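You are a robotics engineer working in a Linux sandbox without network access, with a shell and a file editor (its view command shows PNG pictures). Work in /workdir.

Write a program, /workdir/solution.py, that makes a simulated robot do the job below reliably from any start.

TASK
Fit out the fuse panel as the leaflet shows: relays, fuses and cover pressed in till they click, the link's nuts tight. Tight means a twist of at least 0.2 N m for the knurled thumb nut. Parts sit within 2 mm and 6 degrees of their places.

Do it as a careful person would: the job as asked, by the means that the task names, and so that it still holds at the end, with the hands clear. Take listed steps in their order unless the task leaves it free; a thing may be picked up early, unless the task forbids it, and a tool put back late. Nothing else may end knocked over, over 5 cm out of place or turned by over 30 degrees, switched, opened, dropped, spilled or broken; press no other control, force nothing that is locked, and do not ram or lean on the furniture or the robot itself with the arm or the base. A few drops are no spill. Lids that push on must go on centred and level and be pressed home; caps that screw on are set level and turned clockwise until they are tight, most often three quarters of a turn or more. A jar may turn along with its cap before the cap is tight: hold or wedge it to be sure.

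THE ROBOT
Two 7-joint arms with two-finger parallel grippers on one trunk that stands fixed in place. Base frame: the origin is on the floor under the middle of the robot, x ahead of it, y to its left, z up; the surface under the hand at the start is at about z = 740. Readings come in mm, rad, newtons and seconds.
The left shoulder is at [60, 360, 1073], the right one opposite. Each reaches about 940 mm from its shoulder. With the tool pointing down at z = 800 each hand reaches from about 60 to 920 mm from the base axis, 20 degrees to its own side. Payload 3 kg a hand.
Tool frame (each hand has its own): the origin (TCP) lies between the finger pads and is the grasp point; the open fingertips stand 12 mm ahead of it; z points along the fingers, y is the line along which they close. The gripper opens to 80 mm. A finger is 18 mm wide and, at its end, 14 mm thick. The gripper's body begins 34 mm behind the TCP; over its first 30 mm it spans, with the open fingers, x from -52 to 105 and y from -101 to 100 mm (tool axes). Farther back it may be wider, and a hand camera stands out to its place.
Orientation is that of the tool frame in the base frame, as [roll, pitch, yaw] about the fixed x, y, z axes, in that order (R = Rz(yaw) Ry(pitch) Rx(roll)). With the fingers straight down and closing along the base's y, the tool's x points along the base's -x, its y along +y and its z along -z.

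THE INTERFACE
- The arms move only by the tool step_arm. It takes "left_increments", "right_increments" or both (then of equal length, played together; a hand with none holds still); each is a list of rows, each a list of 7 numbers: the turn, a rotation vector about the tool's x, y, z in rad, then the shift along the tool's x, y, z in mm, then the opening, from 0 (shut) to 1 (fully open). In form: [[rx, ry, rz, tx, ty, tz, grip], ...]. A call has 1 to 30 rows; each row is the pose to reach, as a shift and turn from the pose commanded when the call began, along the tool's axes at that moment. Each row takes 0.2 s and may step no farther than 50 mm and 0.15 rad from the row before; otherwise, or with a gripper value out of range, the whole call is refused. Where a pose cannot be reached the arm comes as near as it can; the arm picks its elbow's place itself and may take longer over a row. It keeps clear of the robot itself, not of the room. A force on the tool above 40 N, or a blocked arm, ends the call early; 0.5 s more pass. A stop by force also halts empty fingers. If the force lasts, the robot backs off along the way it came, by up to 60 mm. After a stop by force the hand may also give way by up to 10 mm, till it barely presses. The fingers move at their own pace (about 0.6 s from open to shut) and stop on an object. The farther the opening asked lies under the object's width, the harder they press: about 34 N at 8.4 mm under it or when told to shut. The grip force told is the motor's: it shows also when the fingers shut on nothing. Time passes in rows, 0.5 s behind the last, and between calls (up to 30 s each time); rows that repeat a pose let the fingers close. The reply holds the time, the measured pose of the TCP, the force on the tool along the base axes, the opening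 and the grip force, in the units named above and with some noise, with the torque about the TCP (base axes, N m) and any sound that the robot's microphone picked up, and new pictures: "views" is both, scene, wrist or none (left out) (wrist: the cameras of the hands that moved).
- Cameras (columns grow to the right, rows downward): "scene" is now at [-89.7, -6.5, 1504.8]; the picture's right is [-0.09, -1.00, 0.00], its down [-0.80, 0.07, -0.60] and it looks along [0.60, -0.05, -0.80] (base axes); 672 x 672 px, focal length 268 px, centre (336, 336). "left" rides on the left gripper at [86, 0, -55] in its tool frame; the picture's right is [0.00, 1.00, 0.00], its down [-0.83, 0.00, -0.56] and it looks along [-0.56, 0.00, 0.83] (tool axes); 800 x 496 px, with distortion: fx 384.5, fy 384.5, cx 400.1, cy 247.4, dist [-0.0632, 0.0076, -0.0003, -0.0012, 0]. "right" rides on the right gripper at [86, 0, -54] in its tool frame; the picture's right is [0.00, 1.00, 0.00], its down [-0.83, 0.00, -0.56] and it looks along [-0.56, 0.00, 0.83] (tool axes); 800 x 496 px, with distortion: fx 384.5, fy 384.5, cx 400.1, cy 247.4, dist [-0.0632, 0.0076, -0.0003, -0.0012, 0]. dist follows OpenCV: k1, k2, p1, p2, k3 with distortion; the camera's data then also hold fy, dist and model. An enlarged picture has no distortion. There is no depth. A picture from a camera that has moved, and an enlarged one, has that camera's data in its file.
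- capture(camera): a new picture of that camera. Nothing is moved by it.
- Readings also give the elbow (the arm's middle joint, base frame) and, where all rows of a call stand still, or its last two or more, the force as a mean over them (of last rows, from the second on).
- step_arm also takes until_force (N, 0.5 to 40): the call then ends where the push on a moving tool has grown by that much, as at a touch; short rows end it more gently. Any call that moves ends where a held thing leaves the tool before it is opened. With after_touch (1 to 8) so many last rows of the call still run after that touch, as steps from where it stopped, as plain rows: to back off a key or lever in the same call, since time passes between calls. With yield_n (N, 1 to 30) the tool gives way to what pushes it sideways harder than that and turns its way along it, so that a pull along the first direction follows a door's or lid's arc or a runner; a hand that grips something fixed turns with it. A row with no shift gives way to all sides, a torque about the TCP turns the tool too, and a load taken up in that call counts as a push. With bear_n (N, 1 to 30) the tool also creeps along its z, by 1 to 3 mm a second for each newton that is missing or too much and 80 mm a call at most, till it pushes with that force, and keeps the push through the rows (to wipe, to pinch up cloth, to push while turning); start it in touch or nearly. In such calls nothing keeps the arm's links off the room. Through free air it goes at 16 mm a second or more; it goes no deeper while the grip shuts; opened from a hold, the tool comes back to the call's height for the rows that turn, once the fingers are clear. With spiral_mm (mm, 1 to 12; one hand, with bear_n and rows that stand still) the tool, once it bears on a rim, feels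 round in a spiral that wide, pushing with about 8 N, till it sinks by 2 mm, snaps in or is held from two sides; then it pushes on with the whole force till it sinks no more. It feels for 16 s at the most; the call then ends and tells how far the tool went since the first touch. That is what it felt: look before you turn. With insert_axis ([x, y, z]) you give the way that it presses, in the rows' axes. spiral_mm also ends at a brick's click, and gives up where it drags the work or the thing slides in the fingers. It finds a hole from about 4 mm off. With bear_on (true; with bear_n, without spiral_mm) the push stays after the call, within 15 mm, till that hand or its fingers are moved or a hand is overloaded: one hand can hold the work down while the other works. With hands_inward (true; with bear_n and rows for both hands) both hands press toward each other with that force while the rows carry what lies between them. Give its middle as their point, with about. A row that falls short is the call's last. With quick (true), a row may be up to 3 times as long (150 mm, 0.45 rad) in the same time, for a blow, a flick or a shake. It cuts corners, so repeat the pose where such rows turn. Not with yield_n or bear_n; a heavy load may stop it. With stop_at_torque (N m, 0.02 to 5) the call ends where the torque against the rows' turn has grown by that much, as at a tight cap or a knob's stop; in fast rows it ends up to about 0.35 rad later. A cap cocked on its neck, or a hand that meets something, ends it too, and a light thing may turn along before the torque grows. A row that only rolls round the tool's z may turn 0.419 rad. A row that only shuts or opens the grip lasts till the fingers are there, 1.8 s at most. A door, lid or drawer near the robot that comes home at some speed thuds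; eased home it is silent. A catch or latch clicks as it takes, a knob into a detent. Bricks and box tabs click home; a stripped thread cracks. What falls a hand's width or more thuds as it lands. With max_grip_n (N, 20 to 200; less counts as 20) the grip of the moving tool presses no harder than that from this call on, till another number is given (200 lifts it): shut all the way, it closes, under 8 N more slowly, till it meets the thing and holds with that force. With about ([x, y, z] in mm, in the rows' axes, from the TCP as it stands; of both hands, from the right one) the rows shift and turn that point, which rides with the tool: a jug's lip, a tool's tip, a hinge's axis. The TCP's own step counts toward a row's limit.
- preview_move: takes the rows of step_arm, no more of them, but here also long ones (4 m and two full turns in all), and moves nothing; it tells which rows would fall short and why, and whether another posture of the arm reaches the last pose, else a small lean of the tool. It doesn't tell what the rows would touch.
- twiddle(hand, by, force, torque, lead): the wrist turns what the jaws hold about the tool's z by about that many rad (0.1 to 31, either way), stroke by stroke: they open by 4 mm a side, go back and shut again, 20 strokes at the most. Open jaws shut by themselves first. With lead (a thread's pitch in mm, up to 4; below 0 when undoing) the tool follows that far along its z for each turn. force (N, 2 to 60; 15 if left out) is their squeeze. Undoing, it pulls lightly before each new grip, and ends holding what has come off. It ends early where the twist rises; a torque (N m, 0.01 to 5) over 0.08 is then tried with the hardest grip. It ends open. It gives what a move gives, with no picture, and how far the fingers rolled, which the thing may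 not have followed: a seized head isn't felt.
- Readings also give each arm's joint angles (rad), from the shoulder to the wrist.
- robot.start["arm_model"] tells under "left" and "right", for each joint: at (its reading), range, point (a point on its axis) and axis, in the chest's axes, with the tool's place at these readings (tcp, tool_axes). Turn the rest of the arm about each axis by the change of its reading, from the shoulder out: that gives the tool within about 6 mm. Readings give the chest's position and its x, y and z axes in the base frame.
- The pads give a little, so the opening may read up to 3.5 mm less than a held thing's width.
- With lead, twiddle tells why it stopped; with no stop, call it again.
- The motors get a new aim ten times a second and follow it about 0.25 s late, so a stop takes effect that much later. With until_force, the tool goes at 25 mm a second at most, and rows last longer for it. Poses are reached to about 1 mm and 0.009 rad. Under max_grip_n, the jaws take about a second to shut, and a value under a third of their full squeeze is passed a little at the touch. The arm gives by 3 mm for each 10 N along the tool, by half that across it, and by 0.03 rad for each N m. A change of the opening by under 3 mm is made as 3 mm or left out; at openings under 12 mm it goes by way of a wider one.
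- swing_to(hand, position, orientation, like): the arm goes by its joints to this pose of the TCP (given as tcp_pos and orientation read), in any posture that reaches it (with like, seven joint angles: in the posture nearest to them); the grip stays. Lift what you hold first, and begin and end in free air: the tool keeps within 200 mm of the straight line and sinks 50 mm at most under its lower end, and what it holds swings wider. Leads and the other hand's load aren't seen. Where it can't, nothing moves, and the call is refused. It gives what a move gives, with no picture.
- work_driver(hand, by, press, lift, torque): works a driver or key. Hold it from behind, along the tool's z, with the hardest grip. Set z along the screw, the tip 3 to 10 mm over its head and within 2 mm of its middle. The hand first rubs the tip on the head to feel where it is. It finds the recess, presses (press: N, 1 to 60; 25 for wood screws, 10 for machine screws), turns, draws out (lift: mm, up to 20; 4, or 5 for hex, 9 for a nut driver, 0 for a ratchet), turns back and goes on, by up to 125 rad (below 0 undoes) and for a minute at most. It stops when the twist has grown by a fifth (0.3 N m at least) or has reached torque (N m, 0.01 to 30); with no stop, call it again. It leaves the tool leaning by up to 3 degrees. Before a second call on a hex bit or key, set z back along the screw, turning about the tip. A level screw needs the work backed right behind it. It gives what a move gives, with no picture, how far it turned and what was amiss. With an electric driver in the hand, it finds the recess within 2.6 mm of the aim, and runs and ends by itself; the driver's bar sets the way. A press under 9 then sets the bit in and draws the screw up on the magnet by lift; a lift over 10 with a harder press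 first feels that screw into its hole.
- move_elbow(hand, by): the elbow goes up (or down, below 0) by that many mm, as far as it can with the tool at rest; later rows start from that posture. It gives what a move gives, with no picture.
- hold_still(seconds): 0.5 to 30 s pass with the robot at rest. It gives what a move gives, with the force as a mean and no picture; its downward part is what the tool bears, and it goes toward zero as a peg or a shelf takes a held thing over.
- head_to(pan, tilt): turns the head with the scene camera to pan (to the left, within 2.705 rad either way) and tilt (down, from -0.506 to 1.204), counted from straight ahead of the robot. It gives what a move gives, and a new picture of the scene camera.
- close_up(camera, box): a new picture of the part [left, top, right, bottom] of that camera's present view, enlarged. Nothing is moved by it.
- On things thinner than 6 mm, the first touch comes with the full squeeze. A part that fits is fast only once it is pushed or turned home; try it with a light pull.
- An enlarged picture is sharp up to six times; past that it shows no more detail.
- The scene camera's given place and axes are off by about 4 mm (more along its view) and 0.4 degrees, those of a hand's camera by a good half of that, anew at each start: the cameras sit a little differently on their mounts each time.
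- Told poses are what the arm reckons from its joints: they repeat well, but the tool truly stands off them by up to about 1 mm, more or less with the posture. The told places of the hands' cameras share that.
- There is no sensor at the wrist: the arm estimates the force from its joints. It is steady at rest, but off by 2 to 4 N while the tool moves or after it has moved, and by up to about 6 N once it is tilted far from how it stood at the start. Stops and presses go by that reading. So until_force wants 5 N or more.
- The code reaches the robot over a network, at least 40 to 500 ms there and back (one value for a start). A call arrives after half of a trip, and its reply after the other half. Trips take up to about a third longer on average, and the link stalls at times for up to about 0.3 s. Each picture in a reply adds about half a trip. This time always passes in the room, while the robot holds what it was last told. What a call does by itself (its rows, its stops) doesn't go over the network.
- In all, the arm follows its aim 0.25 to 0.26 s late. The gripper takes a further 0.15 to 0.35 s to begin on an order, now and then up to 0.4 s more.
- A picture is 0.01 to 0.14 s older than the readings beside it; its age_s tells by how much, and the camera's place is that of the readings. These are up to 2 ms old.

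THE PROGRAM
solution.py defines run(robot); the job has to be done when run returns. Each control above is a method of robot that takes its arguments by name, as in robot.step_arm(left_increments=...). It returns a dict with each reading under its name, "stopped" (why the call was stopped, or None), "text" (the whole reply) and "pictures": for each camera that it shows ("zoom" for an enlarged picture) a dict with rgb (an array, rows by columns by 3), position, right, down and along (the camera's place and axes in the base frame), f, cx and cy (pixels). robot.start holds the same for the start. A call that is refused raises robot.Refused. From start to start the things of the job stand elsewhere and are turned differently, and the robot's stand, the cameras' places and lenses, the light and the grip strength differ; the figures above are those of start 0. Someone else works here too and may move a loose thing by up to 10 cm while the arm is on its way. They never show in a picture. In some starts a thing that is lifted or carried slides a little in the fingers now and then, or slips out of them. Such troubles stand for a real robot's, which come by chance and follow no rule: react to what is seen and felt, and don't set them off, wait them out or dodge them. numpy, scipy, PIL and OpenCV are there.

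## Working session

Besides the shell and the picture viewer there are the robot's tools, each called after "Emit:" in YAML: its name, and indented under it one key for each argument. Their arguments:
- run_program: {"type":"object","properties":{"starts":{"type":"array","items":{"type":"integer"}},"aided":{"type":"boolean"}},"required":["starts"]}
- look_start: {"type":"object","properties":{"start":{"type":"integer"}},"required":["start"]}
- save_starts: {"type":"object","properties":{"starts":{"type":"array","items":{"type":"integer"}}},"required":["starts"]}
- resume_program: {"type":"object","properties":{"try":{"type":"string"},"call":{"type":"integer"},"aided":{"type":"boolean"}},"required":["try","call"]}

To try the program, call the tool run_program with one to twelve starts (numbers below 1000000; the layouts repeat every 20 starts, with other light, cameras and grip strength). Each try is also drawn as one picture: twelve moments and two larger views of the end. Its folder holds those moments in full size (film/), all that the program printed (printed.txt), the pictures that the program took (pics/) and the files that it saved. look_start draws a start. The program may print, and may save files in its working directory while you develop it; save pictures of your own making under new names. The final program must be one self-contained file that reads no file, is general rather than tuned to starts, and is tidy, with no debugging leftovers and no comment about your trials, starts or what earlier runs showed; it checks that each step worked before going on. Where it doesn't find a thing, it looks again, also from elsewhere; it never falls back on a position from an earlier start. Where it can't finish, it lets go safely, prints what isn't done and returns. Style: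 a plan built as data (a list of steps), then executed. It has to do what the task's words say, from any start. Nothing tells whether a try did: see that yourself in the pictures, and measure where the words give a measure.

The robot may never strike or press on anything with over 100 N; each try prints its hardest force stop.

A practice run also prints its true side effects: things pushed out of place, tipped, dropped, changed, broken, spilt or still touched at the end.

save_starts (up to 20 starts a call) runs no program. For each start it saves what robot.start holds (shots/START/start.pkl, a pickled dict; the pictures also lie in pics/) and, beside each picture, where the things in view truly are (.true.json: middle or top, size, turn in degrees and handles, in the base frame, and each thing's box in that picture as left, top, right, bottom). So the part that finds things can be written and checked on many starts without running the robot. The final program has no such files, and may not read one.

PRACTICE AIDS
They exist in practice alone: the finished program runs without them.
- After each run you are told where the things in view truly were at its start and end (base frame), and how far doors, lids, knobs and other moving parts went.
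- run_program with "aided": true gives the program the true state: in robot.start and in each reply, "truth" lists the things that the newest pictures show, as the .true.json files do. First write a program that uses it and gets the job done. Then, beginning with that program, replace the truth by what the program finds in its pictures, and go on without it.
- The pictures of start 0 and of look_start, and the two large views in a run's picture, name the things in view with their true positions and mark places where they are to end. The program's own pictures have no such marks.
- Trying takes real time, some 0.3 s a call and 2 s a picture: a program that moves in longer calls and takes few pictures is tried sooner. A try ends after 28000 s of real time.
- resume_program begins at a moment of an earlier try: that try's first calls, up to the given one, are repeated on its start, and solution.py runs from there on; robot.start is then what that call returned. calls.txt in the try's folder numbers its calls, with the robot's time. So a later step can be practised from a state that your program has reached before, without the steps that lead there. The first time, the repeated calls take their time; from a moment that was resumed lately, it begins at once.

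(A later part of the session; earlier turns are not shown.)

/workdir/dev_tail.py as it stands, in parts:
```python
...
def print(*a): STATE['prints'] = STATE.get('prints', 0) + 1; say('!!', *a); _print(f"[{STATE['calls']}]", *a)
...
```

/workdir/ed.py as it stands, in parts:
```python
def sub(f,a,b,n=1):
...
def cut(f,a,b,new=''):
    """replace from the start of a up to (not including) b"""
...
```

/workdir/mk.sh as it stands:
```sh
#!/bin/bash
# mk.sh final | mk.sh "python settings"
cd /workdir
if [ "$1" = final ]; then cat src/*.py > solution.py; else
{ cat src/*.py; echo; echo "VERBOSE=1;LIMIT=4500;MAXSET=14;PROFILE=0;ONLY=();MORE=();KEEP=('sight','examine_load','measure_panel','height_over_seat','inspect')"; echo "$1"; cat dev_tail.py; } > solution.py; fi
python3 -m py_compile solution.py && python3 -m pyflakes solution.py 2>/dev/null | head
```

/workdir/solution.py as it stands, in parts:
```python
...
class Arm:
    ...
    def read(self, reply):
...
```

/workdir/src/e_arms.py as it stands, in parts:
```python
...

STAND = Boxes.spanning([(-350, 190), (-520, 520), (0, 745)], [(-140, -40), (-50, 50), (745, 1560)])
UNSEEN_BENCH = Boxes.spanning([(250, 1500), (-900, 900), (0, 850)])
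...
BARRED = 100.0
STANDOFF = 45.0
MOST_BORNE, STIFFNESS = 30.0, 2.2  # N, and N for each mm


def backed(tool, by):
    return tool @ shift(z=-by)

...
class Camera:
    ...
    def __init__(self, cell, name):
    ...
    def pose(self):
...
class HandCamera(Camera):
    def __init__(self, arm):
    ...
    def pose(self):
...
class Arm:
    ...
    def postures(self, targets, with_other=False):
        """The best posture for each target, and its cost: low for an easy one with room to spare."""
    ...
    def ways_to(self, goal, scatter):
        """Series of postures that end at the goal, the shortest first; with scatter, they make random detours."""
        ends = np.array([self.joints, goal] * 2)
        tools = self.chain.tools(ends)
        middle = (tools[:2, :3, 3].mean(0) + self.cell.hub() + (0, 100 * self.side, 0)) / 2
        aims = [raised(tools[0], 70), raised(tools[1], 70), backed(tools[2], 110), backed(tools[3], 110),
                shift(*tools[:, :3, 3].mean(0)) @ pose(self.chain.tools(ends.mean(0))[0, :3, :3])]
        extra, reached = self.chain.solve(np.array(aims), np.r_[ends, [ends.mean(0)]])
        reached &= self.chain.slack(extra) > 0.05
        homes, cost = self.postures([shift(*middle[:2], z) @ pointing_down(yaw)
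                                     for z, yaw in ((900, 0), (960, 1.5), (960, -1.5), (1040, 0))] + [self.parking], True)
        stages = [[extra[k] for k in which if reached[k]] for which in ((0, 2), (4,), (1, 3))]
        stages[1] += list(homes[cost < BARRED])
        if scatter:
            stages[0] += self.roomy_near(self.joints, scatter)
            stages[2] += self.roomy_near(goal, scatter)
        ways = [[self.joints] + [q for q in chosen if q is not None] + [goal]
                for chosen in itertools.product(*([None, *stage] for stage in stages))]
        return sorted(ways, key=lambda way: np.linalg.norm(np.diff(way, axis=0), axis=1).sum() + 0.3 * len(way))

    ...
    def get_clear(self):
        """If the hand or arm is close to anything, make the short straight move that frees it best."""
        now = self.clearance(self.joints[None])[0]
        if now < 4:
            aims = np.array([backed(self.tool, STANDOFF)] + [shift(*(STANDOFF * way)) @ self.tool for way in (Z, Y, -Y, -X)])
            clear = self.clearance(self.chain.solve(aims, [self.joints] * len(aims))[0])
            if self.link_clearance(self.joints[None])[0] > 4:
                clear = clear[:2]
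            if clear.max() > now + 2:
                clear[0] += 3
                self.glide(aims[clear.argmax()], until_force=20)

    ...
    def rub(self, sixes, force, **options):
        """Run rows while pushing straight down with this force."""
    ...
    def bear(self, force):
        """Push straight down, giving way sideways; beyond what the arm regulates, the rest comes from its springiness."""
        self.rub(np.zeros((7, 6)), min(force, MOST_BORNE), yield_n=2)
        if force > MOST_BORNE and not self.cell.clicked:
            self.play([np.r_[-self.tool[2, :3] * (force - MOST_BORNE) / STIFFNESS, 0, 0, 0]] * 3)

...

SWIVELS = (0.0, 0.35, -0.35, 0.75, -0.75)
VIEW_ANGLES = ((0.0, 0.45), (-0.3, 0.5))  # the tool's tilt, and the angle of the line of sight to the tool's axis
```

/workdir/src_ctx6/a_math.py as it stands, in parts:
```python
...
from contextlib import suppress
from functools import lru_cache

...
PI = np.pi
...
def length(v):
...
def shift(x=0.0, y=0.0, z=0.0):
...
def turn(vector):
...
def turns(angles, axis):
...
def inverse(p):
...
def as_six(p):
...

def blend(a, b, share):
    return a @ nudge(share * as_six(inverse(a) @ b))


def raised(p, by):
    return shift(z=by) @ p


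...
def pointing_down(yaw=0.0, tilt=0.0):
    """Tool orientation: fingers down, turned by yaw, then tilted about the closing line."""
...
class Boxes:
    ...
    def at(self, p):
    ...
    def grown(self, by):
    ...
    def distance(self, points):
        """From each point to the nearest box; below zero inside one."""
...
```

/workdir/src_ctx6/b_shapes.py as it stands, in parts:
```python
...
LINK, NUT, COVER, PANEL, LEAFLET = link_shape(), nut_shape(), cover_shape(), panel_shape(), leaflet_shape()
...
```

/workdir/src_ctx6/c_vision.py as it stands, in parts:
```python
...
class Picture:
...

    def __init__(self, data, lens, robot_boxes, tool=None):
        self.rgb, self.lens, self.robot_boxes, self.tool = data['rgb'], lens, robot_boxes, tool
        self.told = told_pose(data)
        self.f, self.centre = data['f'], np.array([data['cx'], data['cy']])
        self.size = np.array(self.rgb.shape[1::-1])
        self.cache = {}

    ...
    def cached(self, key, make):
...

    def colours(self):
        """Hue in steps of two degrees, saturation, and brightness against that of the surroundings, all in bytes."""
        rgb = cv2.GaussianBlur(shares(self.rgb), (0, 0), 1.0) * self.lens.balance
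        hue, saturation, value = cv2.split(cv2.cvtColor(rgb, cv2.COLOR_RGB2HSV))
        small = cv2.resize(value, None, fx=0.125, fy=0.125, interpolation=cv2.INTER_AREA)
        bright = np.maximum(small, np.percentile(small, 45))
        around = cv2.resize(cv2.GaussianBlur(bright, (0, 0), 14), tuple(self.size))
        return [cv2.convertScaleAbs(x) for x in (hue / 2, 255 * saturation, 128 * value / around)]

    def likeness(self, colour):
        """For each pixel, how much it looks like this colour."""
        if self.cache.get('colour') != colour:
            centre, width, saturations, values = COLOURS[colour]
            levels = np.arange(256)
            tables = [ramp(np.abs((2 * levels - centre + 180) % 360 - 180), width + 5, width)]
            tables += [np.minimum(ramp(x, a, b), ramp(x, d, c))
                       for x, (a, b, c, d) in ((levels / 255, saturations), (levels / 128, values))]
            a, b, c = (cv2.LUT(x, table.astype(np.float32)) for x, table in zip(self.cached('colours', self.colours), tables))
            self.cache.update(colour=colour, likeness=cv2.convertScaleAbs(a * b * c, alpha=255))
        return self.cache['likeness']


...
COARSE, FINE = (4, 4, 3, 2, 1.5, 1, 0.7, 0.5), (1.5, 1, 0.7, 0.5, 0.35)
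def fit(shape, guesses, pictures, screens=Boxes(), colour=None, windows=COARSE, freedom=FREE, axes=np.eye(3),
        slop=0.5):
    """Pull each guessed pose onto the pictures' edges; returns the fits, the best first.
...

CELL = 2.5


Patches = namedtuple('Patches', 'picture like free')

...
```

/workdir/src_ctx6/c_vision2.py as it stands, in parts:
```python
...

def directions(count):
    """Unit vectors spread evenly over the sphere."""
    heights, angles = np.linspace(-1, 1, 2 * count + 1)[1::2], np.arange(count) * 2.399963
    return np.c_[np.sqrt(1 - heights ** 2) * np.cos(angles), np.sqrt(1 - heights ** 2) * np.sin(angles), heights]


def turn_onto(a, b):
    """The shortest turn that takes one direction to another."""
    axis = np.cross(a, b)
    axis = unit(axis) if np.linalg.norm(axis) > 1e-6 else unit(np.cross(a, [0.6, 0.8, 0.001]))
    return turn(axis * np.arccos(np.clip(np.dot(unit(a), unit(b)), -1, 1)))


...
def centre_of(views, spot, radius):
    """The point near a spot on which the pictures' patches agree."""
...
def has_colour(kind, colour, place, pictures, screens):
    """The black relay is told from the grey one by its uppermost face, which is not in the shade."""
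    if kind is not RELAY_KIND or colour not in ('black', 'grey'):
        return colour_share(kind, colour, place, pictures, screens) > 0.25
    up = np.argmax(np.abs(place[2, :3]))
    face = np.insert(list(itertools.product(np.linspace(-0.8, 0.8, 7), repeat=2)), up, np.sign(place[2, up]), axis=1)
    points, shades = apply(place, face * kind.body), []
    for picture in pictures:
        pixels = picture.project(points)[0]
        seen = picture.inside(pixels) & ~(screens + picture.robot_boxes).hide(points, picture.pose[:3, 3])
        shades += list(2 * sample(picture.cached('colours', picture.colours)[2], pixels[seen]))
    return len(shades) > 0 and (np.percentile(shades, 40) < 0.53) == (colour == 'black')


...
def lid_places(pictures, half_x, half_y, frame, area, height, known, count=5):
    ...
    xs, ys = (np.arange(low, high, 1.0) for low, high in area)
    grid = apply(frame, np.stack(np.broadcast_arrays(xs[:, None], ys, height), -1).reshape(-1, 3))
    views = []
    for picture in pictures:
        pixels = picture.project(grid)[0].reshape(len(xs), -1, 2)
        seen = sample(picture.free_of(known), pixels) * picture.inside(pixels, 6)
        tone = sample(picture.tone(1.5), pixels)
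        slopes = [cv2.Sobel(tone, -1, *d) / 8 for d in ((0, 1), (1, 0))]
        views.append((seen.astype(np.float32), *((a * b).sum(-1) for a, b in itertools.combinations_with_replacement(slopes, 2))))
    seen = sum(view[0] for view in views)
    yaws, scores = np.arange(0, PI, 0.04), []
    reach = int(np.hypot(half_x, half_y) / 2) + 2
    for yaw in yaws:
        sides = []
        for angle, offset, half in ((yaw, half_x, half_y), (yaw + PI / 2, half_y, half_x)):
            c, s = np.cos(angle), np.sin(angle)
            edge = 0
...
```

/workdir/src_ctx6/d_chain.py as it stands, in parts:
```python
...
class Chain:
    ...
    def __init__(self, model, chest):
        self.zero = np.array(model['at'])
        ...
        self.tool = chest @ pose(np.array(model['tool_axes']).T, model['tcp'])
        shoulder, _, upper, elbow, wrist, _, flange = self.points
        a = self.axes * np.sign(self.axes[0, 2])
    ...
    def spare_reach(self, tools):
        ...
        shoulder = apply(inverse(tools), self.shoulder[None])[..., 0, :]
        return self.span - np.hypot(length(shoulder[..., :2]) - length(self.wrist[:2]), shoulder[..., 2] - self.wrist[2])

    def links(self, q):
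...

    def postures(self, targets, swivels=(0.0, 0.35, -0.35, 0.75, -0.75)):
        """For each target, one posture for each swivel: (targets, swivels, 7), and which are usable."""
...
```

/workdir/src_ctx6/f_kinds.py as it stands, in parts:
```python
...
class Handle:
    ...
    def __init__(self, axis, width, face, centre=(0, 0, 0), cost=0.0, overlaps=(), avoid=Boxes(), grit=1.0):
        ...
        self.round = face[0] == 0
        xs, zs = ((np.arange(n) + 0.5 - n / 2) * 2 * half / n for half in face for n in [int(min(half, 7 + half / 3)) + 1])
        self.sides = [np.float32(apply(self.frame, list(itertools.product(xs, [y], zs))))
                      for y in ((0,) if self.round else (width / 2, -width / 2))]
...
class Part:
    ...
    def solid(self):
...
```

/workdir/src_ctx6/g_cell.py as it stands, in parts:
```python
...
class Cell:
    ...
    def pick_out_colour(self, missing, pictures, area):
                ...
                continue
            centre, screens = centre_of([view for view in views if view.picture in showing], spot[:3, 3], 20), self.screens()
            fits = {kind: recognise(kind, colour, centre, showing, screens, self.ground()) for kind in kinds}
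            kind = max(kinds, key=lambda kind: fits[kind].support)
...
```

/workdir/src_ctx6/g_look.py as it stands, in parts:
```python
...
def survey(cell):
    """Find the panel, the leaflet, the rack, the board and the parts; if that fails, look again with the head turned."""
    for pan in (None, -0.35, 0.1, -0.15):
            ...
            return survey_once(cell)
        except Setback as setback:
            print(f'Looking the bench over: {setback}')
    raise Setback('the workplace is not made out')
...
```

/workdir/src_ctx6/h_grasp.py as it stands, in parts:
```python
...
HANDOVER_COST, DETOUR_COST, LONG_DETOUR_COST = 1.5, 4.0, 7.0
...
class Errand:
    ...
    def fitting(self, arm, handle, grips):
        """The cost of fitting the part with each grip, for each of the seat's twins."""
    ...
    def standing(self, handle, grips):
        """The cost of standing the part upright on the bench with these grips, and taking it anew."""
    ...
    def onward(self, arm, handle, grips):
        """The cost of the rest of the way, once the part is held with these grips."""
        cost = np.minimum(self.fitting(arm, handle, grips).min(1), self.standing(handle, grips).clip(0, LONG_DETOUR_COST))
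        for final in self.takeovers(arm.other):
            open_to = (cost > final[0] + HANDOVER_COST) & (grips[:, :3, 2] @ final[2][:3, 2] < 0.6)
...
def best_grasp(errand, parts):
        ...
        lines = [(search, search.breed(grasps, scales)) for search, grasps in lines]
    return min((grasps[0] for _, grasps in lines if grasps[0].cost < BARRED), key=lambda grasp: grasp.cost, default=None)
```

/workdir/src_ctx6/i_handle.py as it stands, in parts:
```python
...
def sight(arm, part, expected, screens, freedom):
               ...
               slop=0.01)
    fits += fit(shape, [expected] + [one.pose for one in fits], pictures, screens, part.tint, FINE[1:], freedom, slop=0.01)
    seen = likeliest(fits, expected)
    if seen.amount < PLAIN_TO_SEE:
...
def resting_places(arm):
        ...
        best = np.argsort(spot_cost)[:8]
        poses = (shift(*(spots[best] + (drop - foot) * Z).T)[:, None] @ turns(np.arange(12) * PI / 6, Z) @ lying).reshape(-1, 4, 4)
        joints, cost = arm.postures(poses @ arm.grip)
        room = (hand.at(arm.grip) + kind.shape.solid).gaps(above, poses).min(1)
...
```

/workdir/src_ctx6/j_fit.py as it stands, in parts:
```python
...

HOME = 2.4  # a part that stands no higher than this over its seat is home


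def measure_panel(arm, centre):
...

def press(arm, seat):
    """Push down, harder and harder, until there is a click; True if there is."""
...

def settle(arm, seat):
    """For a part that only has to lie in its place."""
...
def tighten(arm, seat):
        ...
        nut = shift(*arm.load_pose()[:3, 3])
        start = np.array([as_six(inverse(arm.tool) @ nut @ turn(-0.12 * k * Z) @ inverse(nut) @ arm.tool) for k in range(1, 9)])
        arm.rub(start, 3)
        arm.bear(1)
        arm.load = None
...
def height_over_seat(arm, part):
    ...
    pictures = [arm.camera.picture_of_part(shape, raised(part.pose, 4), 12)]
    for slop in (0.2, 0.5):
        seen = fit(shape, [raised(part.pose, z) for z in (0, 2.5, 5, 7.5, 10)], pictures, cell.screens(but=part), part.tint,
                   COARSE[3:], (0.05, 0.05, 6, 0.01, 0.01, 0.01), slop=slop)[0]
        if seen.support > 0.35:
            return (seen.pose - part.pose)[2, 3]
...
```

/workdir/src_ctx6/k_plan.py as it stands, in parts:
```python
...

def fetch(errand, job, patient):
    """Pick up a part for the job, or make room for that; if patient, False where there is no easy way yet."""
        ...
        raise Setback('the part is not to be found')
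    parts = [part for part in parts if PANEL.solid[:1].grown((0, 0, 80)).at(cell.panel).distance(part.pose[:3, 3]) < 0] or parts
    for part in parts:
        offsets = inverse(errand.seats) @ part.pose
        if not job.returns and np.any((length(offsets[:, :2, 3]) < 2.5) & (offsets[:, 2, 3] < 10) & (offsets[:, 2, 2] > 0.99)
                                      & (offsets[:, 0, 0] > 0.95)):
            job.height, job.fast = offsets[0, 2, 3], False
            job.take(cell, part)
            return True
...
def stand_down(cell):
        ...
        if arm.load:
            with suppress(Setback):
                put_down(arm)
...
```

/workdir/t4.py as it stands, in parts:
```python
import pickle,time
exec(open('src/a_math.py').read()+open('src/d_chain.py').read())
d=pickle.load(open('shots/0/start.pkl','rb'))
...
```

```bash
cd /workdir; python3 - <<'E'
from ed import *
cut('src/a_math.py','def blend(','def raised(','')
cut('src/c_vision2.py','def directions(','def turn_onto(','')
f='src/c_vision.py'
sub(f,'''            a, b, c = (cv2.LUT(x, table.astype(np.float32)) for x, table in zip(self.cached('colours', self.colours), tables))
''','''            a, b, c = (cv2.LUT(x, table.astype(np.float32)) for x, table in zip(self.colours, tables))
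''')
sub(f,"    def colours(self):\n","    @cached_property\n    def colours(self):\n")
sub(f,"def __init__(self, data, lens, robot_boxes, tool=None):","def __init__(self, data, lens, robot_boxes):")
sub(f,"self.rgb, self.lens, self.robot_boxes, self.tool = data['rgb'], lens, robot_boxes, tool","self.rgb, self.lens, self.robot_boxes = data['rgb'], lens, robot_boxes")
sub(f,"CELL = 2.5\n\n\nPatches","MAP_STEP = 2.5\nPatches")
sub(f,"CELL","MAP_STEP",0)
sub('src/a_math.py',"from functools import lru_cache","from functools import cached_property, lru_cache")
f='src/c_vision2.py'
sub(f,"picture.cached('colours', picture.colours)[2]","picture.colours[2]")
sub(f,'''        views.append((seen.astype(np.float32), *((a * b).sum(-1) for a, b in itertools.combinations_with_replacement(slopes, 2))))
''','''        products = [(a * b).sum(-1) for a, b in itertools.combinations_with_replacement(slopes, 2)]
        views.append((seen.astype(np.float32), *products))
''')
f='src/d_chain.py'
sub(f,"shoulder, _, upper, elbow, wrist, _, flange = self.points","shoulder, _, upper, elbow, wrist, _, _ = self.points")
sub(f,'''        return self.span - np.hypot(length(shoulder[..., :2]) - length(self.wrist[:2]), shoulder[..., 2] - self.wrist[2])
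''','''        aside = length(shoulder[..., :2]) - length(self.wrist[:2])
        return self.span - np.hypot(aside, shoulder[..., 2] - self.wrist[2])
''')
sub(f,"def postures(self, targets, swivels=(0.0, 0.35, -0.35, 0.75, -0.75)):","def postures(self, targets, swivels):")
f='src/e_arms.py'
sub(f,'''        homes, cost = self.postures([shift(*middle[:2], z) @ pointing_down(yaw)
                                     for z, yaw in ((900, 0), (960, 1.5), (960, -1.5), (1040, 0))] + [self.parking], True)
''','''        stops = [shift(*middle[:2], z) @ pointing_down(yaw) for z, yaw in ((900, 0), (960, 1.5), (960, -1.5), (1040, 0))]
        homes, cost = self.postures(stops + [self.parking], True)
'''.replace("stops = [shift(*middle[:2], z) @ pointing_down(yaw) for z, yaw in ((900, 0), (960, 1.5), (960, -1.5), (1040, 0))]","stops = [shift(*middle[:2], z) @ pointing_down(yaw) for z, yaw in MIDWAY]"))
sub(f,'''            aims = np.array([backed(self.tool, STANDOFF)] + [shift(*(STANDOFF * way)) @ self.tool for way in (Z, Y, -Y, -X)])
''','''            aims = shift(*(STANDOFF * np.array([-self.tool[:3, 2], Z, Y, -Y, -X])).T) @ self.tool
''')
sub(f,'"""Push straight down, giving way sideways; beyond what the arm regulates, the rest comes from its springiness."""','"""Push straight down, giving way sideways; force beyond what the arm regulates comes from its springiness."""')
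sub(f,'''

SWIVELS = (0.0, 0.35, -0.35, 0.75, -0.75)
VIEW_ANGLES = ((0.0, 0.45), (-0.3, 0.5))  # the tool's tilt, and the angle of the line of sight to the tool's axis
''','')
sub(f,'''MOST_BORNE, STIFFNESS = 30.0, 2.2  # N, and N for each mm
''','''MOST_BORNE, STIFFNESS = 30.0, 2.2  # N, and N for each mm
SWIVELS = (0.0, 0.35, -0.35, 0.75, -0.75)  # how the elbow may lean
MIDWAY = ((900, 0), (960, 1.5), (960, -1.5), (1040, 0))  # heights and headings of the tool half way through a move
VIEW_ANGLES = ((0.0, 0.45), (-0.3, 0.5))  # the tool's tilt, and the angle of the line of sight to the tool's axis
''')
sub('src/f_kinds.py','''        xs, zs = ((np.arange(n) + 0.5 - n / 2) * 2 * half / n for half in face for n in [int(min(half, 7 + half / 3)) + 1])
''','''        counts = [int(min(half, 7 + half / 3)) + 1 for half in face]
        xs, zs = ((np.arange(n) + 0.5 - n / 2) * 2 * half / n for half, n in zip(face, counts))
''')
sub('src/g_cell.py','''            centre, screens = centre_of([view for view in views if view.picture in showing], spot[:3, 3], 20), self.screens()
''','''            centre = centre_of([view for view in views if view.picture in showing], spot[:3, 3], 20)
            screens = self.screens()
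''')
sub('src/g_look.py','"""Find the panel, the leaflet, the rack, the board and the parts; if that fails, look again with the head turned."""','"""Find the panel, leaflet, rack, board and parts; if that fails, look again with the head turned."""')
f='src/h_grasp.py'
sub(f,'''        cost = np.minimum(self.fitting(arm, handle, grips).min(1), self.standing(handle, grips).clip(0, LONG_DETOUR_COST))
''','''        detour = self.standing(handle, grips).clip(0, LONG_DETOUR_COST)
        cost = np.minimum(self.fitting(arm, handle, grips).min(1), detour)
''')
sub(f,'''    return min((grasps[0] for _, grasps in lines if grasps[0].cost < BARRED), key=lambda grasp: grasp.cost, default=None)
''','''    possible = [grasps[0] for _, grasps in lines if grasps and grasps[0].cost < BARRED]
    return min(possible, key=lambda grasp: grasp.cost, default=None)
''')
f='src/i_handle.py'
sub(f,'''    fits += fit(shape, [expected] + [one.pose for one in fits], pictures, screens, part.tint, FINE[1:], freedom, slop=0.01)
''','''    guesses = [expected] + [one.pose for one in fits]
    fits += fit(shape, guesses, pictures, screens, part.tint, FINE[1:], freedom, slop=0.01)
''')
sub(f,'''        poses = (shift(*(spots[best] + (drop - foot) * Z).T)[:, None] @ turns(np.arange(12) * PI / 6, Z) @ lying).reshape(-1, 4, 4)
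''','''        origins = shift(*(spots[best] + (drop - foot) * Z).T)
        poses = (origins[:, None] @ turns(np.arange(12) * PI / 6, Z) @ lying).reshape(-1, 4, 4)
''')
f='src/j_fit.py'
sub(f,'''        start = np.array([as_six(inverse(arm.tool) @ nut @ turn(-0.12 * k * Z) @ inverse(nut) @ arm.tool) for k in range(1, 9)])
        arm.rub(start, 3)
''','''        path = nut @ turns(-0.12 * np.arange(1, 9), Z) @ inverse(nut) @ arm.tool
        arm.rub(np.array([as_six(inverse(arm.tool) @ tool) for tool in path]), 3)
''')
sub(f,'''    for slop in (0.2, 0.5):
        seen = fit(shape, [raised(part.pose, z) for z in (0, 2.5, 5, 7.5, 10)], pictures, cell.screens(but=part), part.tint,
                   COARSE[3:], (0.05, 0.05, 6, 0.01, 0.01, 0.01), slop=slop)[0]
''','''    for slop in (0.2, 0.5):
        guesses = [raised(part.pose, z) for z in (0, 2.5, 5, 7.5, 10)]
        seen = fit(shape, guesses, pictures, cell.screens(but=part), part.tint, COARSE[3:], UP_AND_DOWN, slop=slop)[0]
''')
sub(f,"HOME = 2.4  # a part that stands no higher than this over its seat is home\n","HOME = 2.4  # a part that stands no higher than this over its seat is home\nUP_AND_DOWN = (0.05, 0.05, 6, 0.01, 0.01, 0.01)\n")
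sub(f,"def press(arm, seat):","def press(arm, _seat):")
sub(f,"def settle(arm, seat):","def settle(arm, _seat):")
f='src/k_plan.py'
sub(f,'''    parts = [part for part in parts if PANEL.solid[:1].grown((0, 0, 80)).at(cell.panel).distance(part.pose[:3, 3]) < 0] or parts
    for part in parts:
        offsets = inverse(errand.seats) @ part.pose
        if not job.returns and np.any((length(offsets[:, :2, 3]) < 2.5) & (offsets[:, 2, 3] < 10) & (offsets[:, 2, 2] > 0.99)
                                      & (offsets[:, 0, 0] > 0.95)):
            job.height, job.fast = offsets[0, 2, 3], False
''','''    over_panel = PANEL.solid[:1].grown((0, 0, 80)).at(cell.panel)
    parts = [part for part in parts if over_panel.distance(part.pose[:3, 3]) < 0] or parts
    for part in parts:
        if not job.returns and any(stands_in(seat, part.pose) for seat in errand.seats):
            job.height, job.fast = (part.pose - errand.seats[0])[2, 3], False
''')
sub(f,'''def fetch(errand, job, patient):''','''def stands_in(seat, p):
    offset = inverse(seat) @ p
    return length(offset[:2, 3]) < 2.5 and offset[2, 3] < 10 and offset[2, 2] > 0.99 and offset[0, 0] > 0.95


def fetch(errand, job, patient):''')
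sub(f,'''        except Setback as setback:
            print(f'{job}: {setback}')''','''        except TROUBLES as setback:
            print(f'{job}: {setback}')''')
sub(f,'''    except Setback as setback:
        print(f'Stopped: {setback}')''','''    except TROUBLES as setback:
        print(f'Stopped: {setback}')''')
sub(f,"suppress(Setback)","suppress(*TROUBLES)",0)
sub('src/g_look.py','''        except Setback as setback:
            print(f'Looking''','''        except TROUBLES as setback:
            print(f'Looking''')
sub('src/e_arms.py','''STAND = Boxes''','''TROUBLES = (Setback, ValueError, IndexError)  # the last two arise where nothing can be made of a picture
STAND = Boxes''')
E
python3 lint.py; grep -n "Picture(" *.py | grep -v solution | head; grep -n "^class Job" -B3 src/k_plan.py; tail -c 200 src/e_arms.py | cat -A | tail -4
```

```text
unused ['run']
press ['_seat']
settle ['_seat']
dbg.py:18:    t=d['told'];return Picture(dict(rgb=d['rgb'],right=t[:3,0],down=t[:3,1],along=t[:3,2],position=t[:3,3],f=d['f'],cx=d['centre'][0],cy=d['centre'][1]),lens,Boxes(*d['boxes']))
1-# ---------------------------------------------------------------- the plan
2-
3:class Job:
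    gaps = np.linalg.norm(balls[..., :, None, :] - theirs[..., None, :, :], axis=-1) - radius[:, None] - radius$
    return gaps.min((-1, -2))$
$
$
```

```bash
cd /workdir && ./mk.sh final && python3 - <<'E'
import re
L=open('/workdir/solution.py').read().split('\n')
for i,l in enumerate(L):
    if l.startswith('# -----'):
        b=0
        while i-1-b>=0 and L[i-1-b]=='': b+=1
        print(i,b,l[-30:])
s='\n'.join(L);print(len(L),'triple blanks',len(re.findall(r'\n\n\n\n',s)))
E
export OMP_NUM_THREADS=1 OPENBLAS_NUM_THREADS=1; (timeout 280 python3 t8.py 6 | tail -5 | cut -c1-400) & (timeout 280 python3 t12.py 0:0 2:10 | cut -c1-300); wait; ./mk.sh "LIMIT=5500;MAXSET=14"
```

```text
15 1 -------------- poses and boxes
188 2 ---- what the things look like
373 2 --- pictures and model fitting
690 2 -------- recognising the parts
828 2 ----------- the arms' geometry
953 2 -------------- moving the arms
1276 2 ------------ the kinds of part
1389 2 ---------------- the workplace
1602 2 ---------------------- looking
1803 0 --------------- choosing grips
2008 2 up, handing over, putting down
2263 2 ------------ fitting the parts
2411 2 --------------------- the plan
2588 triple blanks 0
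0:0 [-5.  1.] -0.26 left t0.00 -> 1.5; [-6. -0.] -0.42 left t0.00 -> 1.5; [-2.  1.] -0.32 left t0.00 -> 1.5; ret left t0.00 4s
2:10 [-6. -3.] 0.01 right t0.00 -> 0.1; [ 1. -0.] 0.30 right t0.00 -> 0.1; [ 1. -7.] 0.02 right t0.00 -> 0.1; ret left t0.00 5s
6: 1.6 1.0 1.2 0.4 1.4 1.5 0.8 0.5 0.6 1.2 2.1 1.4 0.7 57s 257 MB
```

```bash
cd /workdir && printf '\n\n' >> src/g_look.py && ./mk.sh "LIMIT=5500;MAXSET=14" && echo ok
```

```text
ok
```

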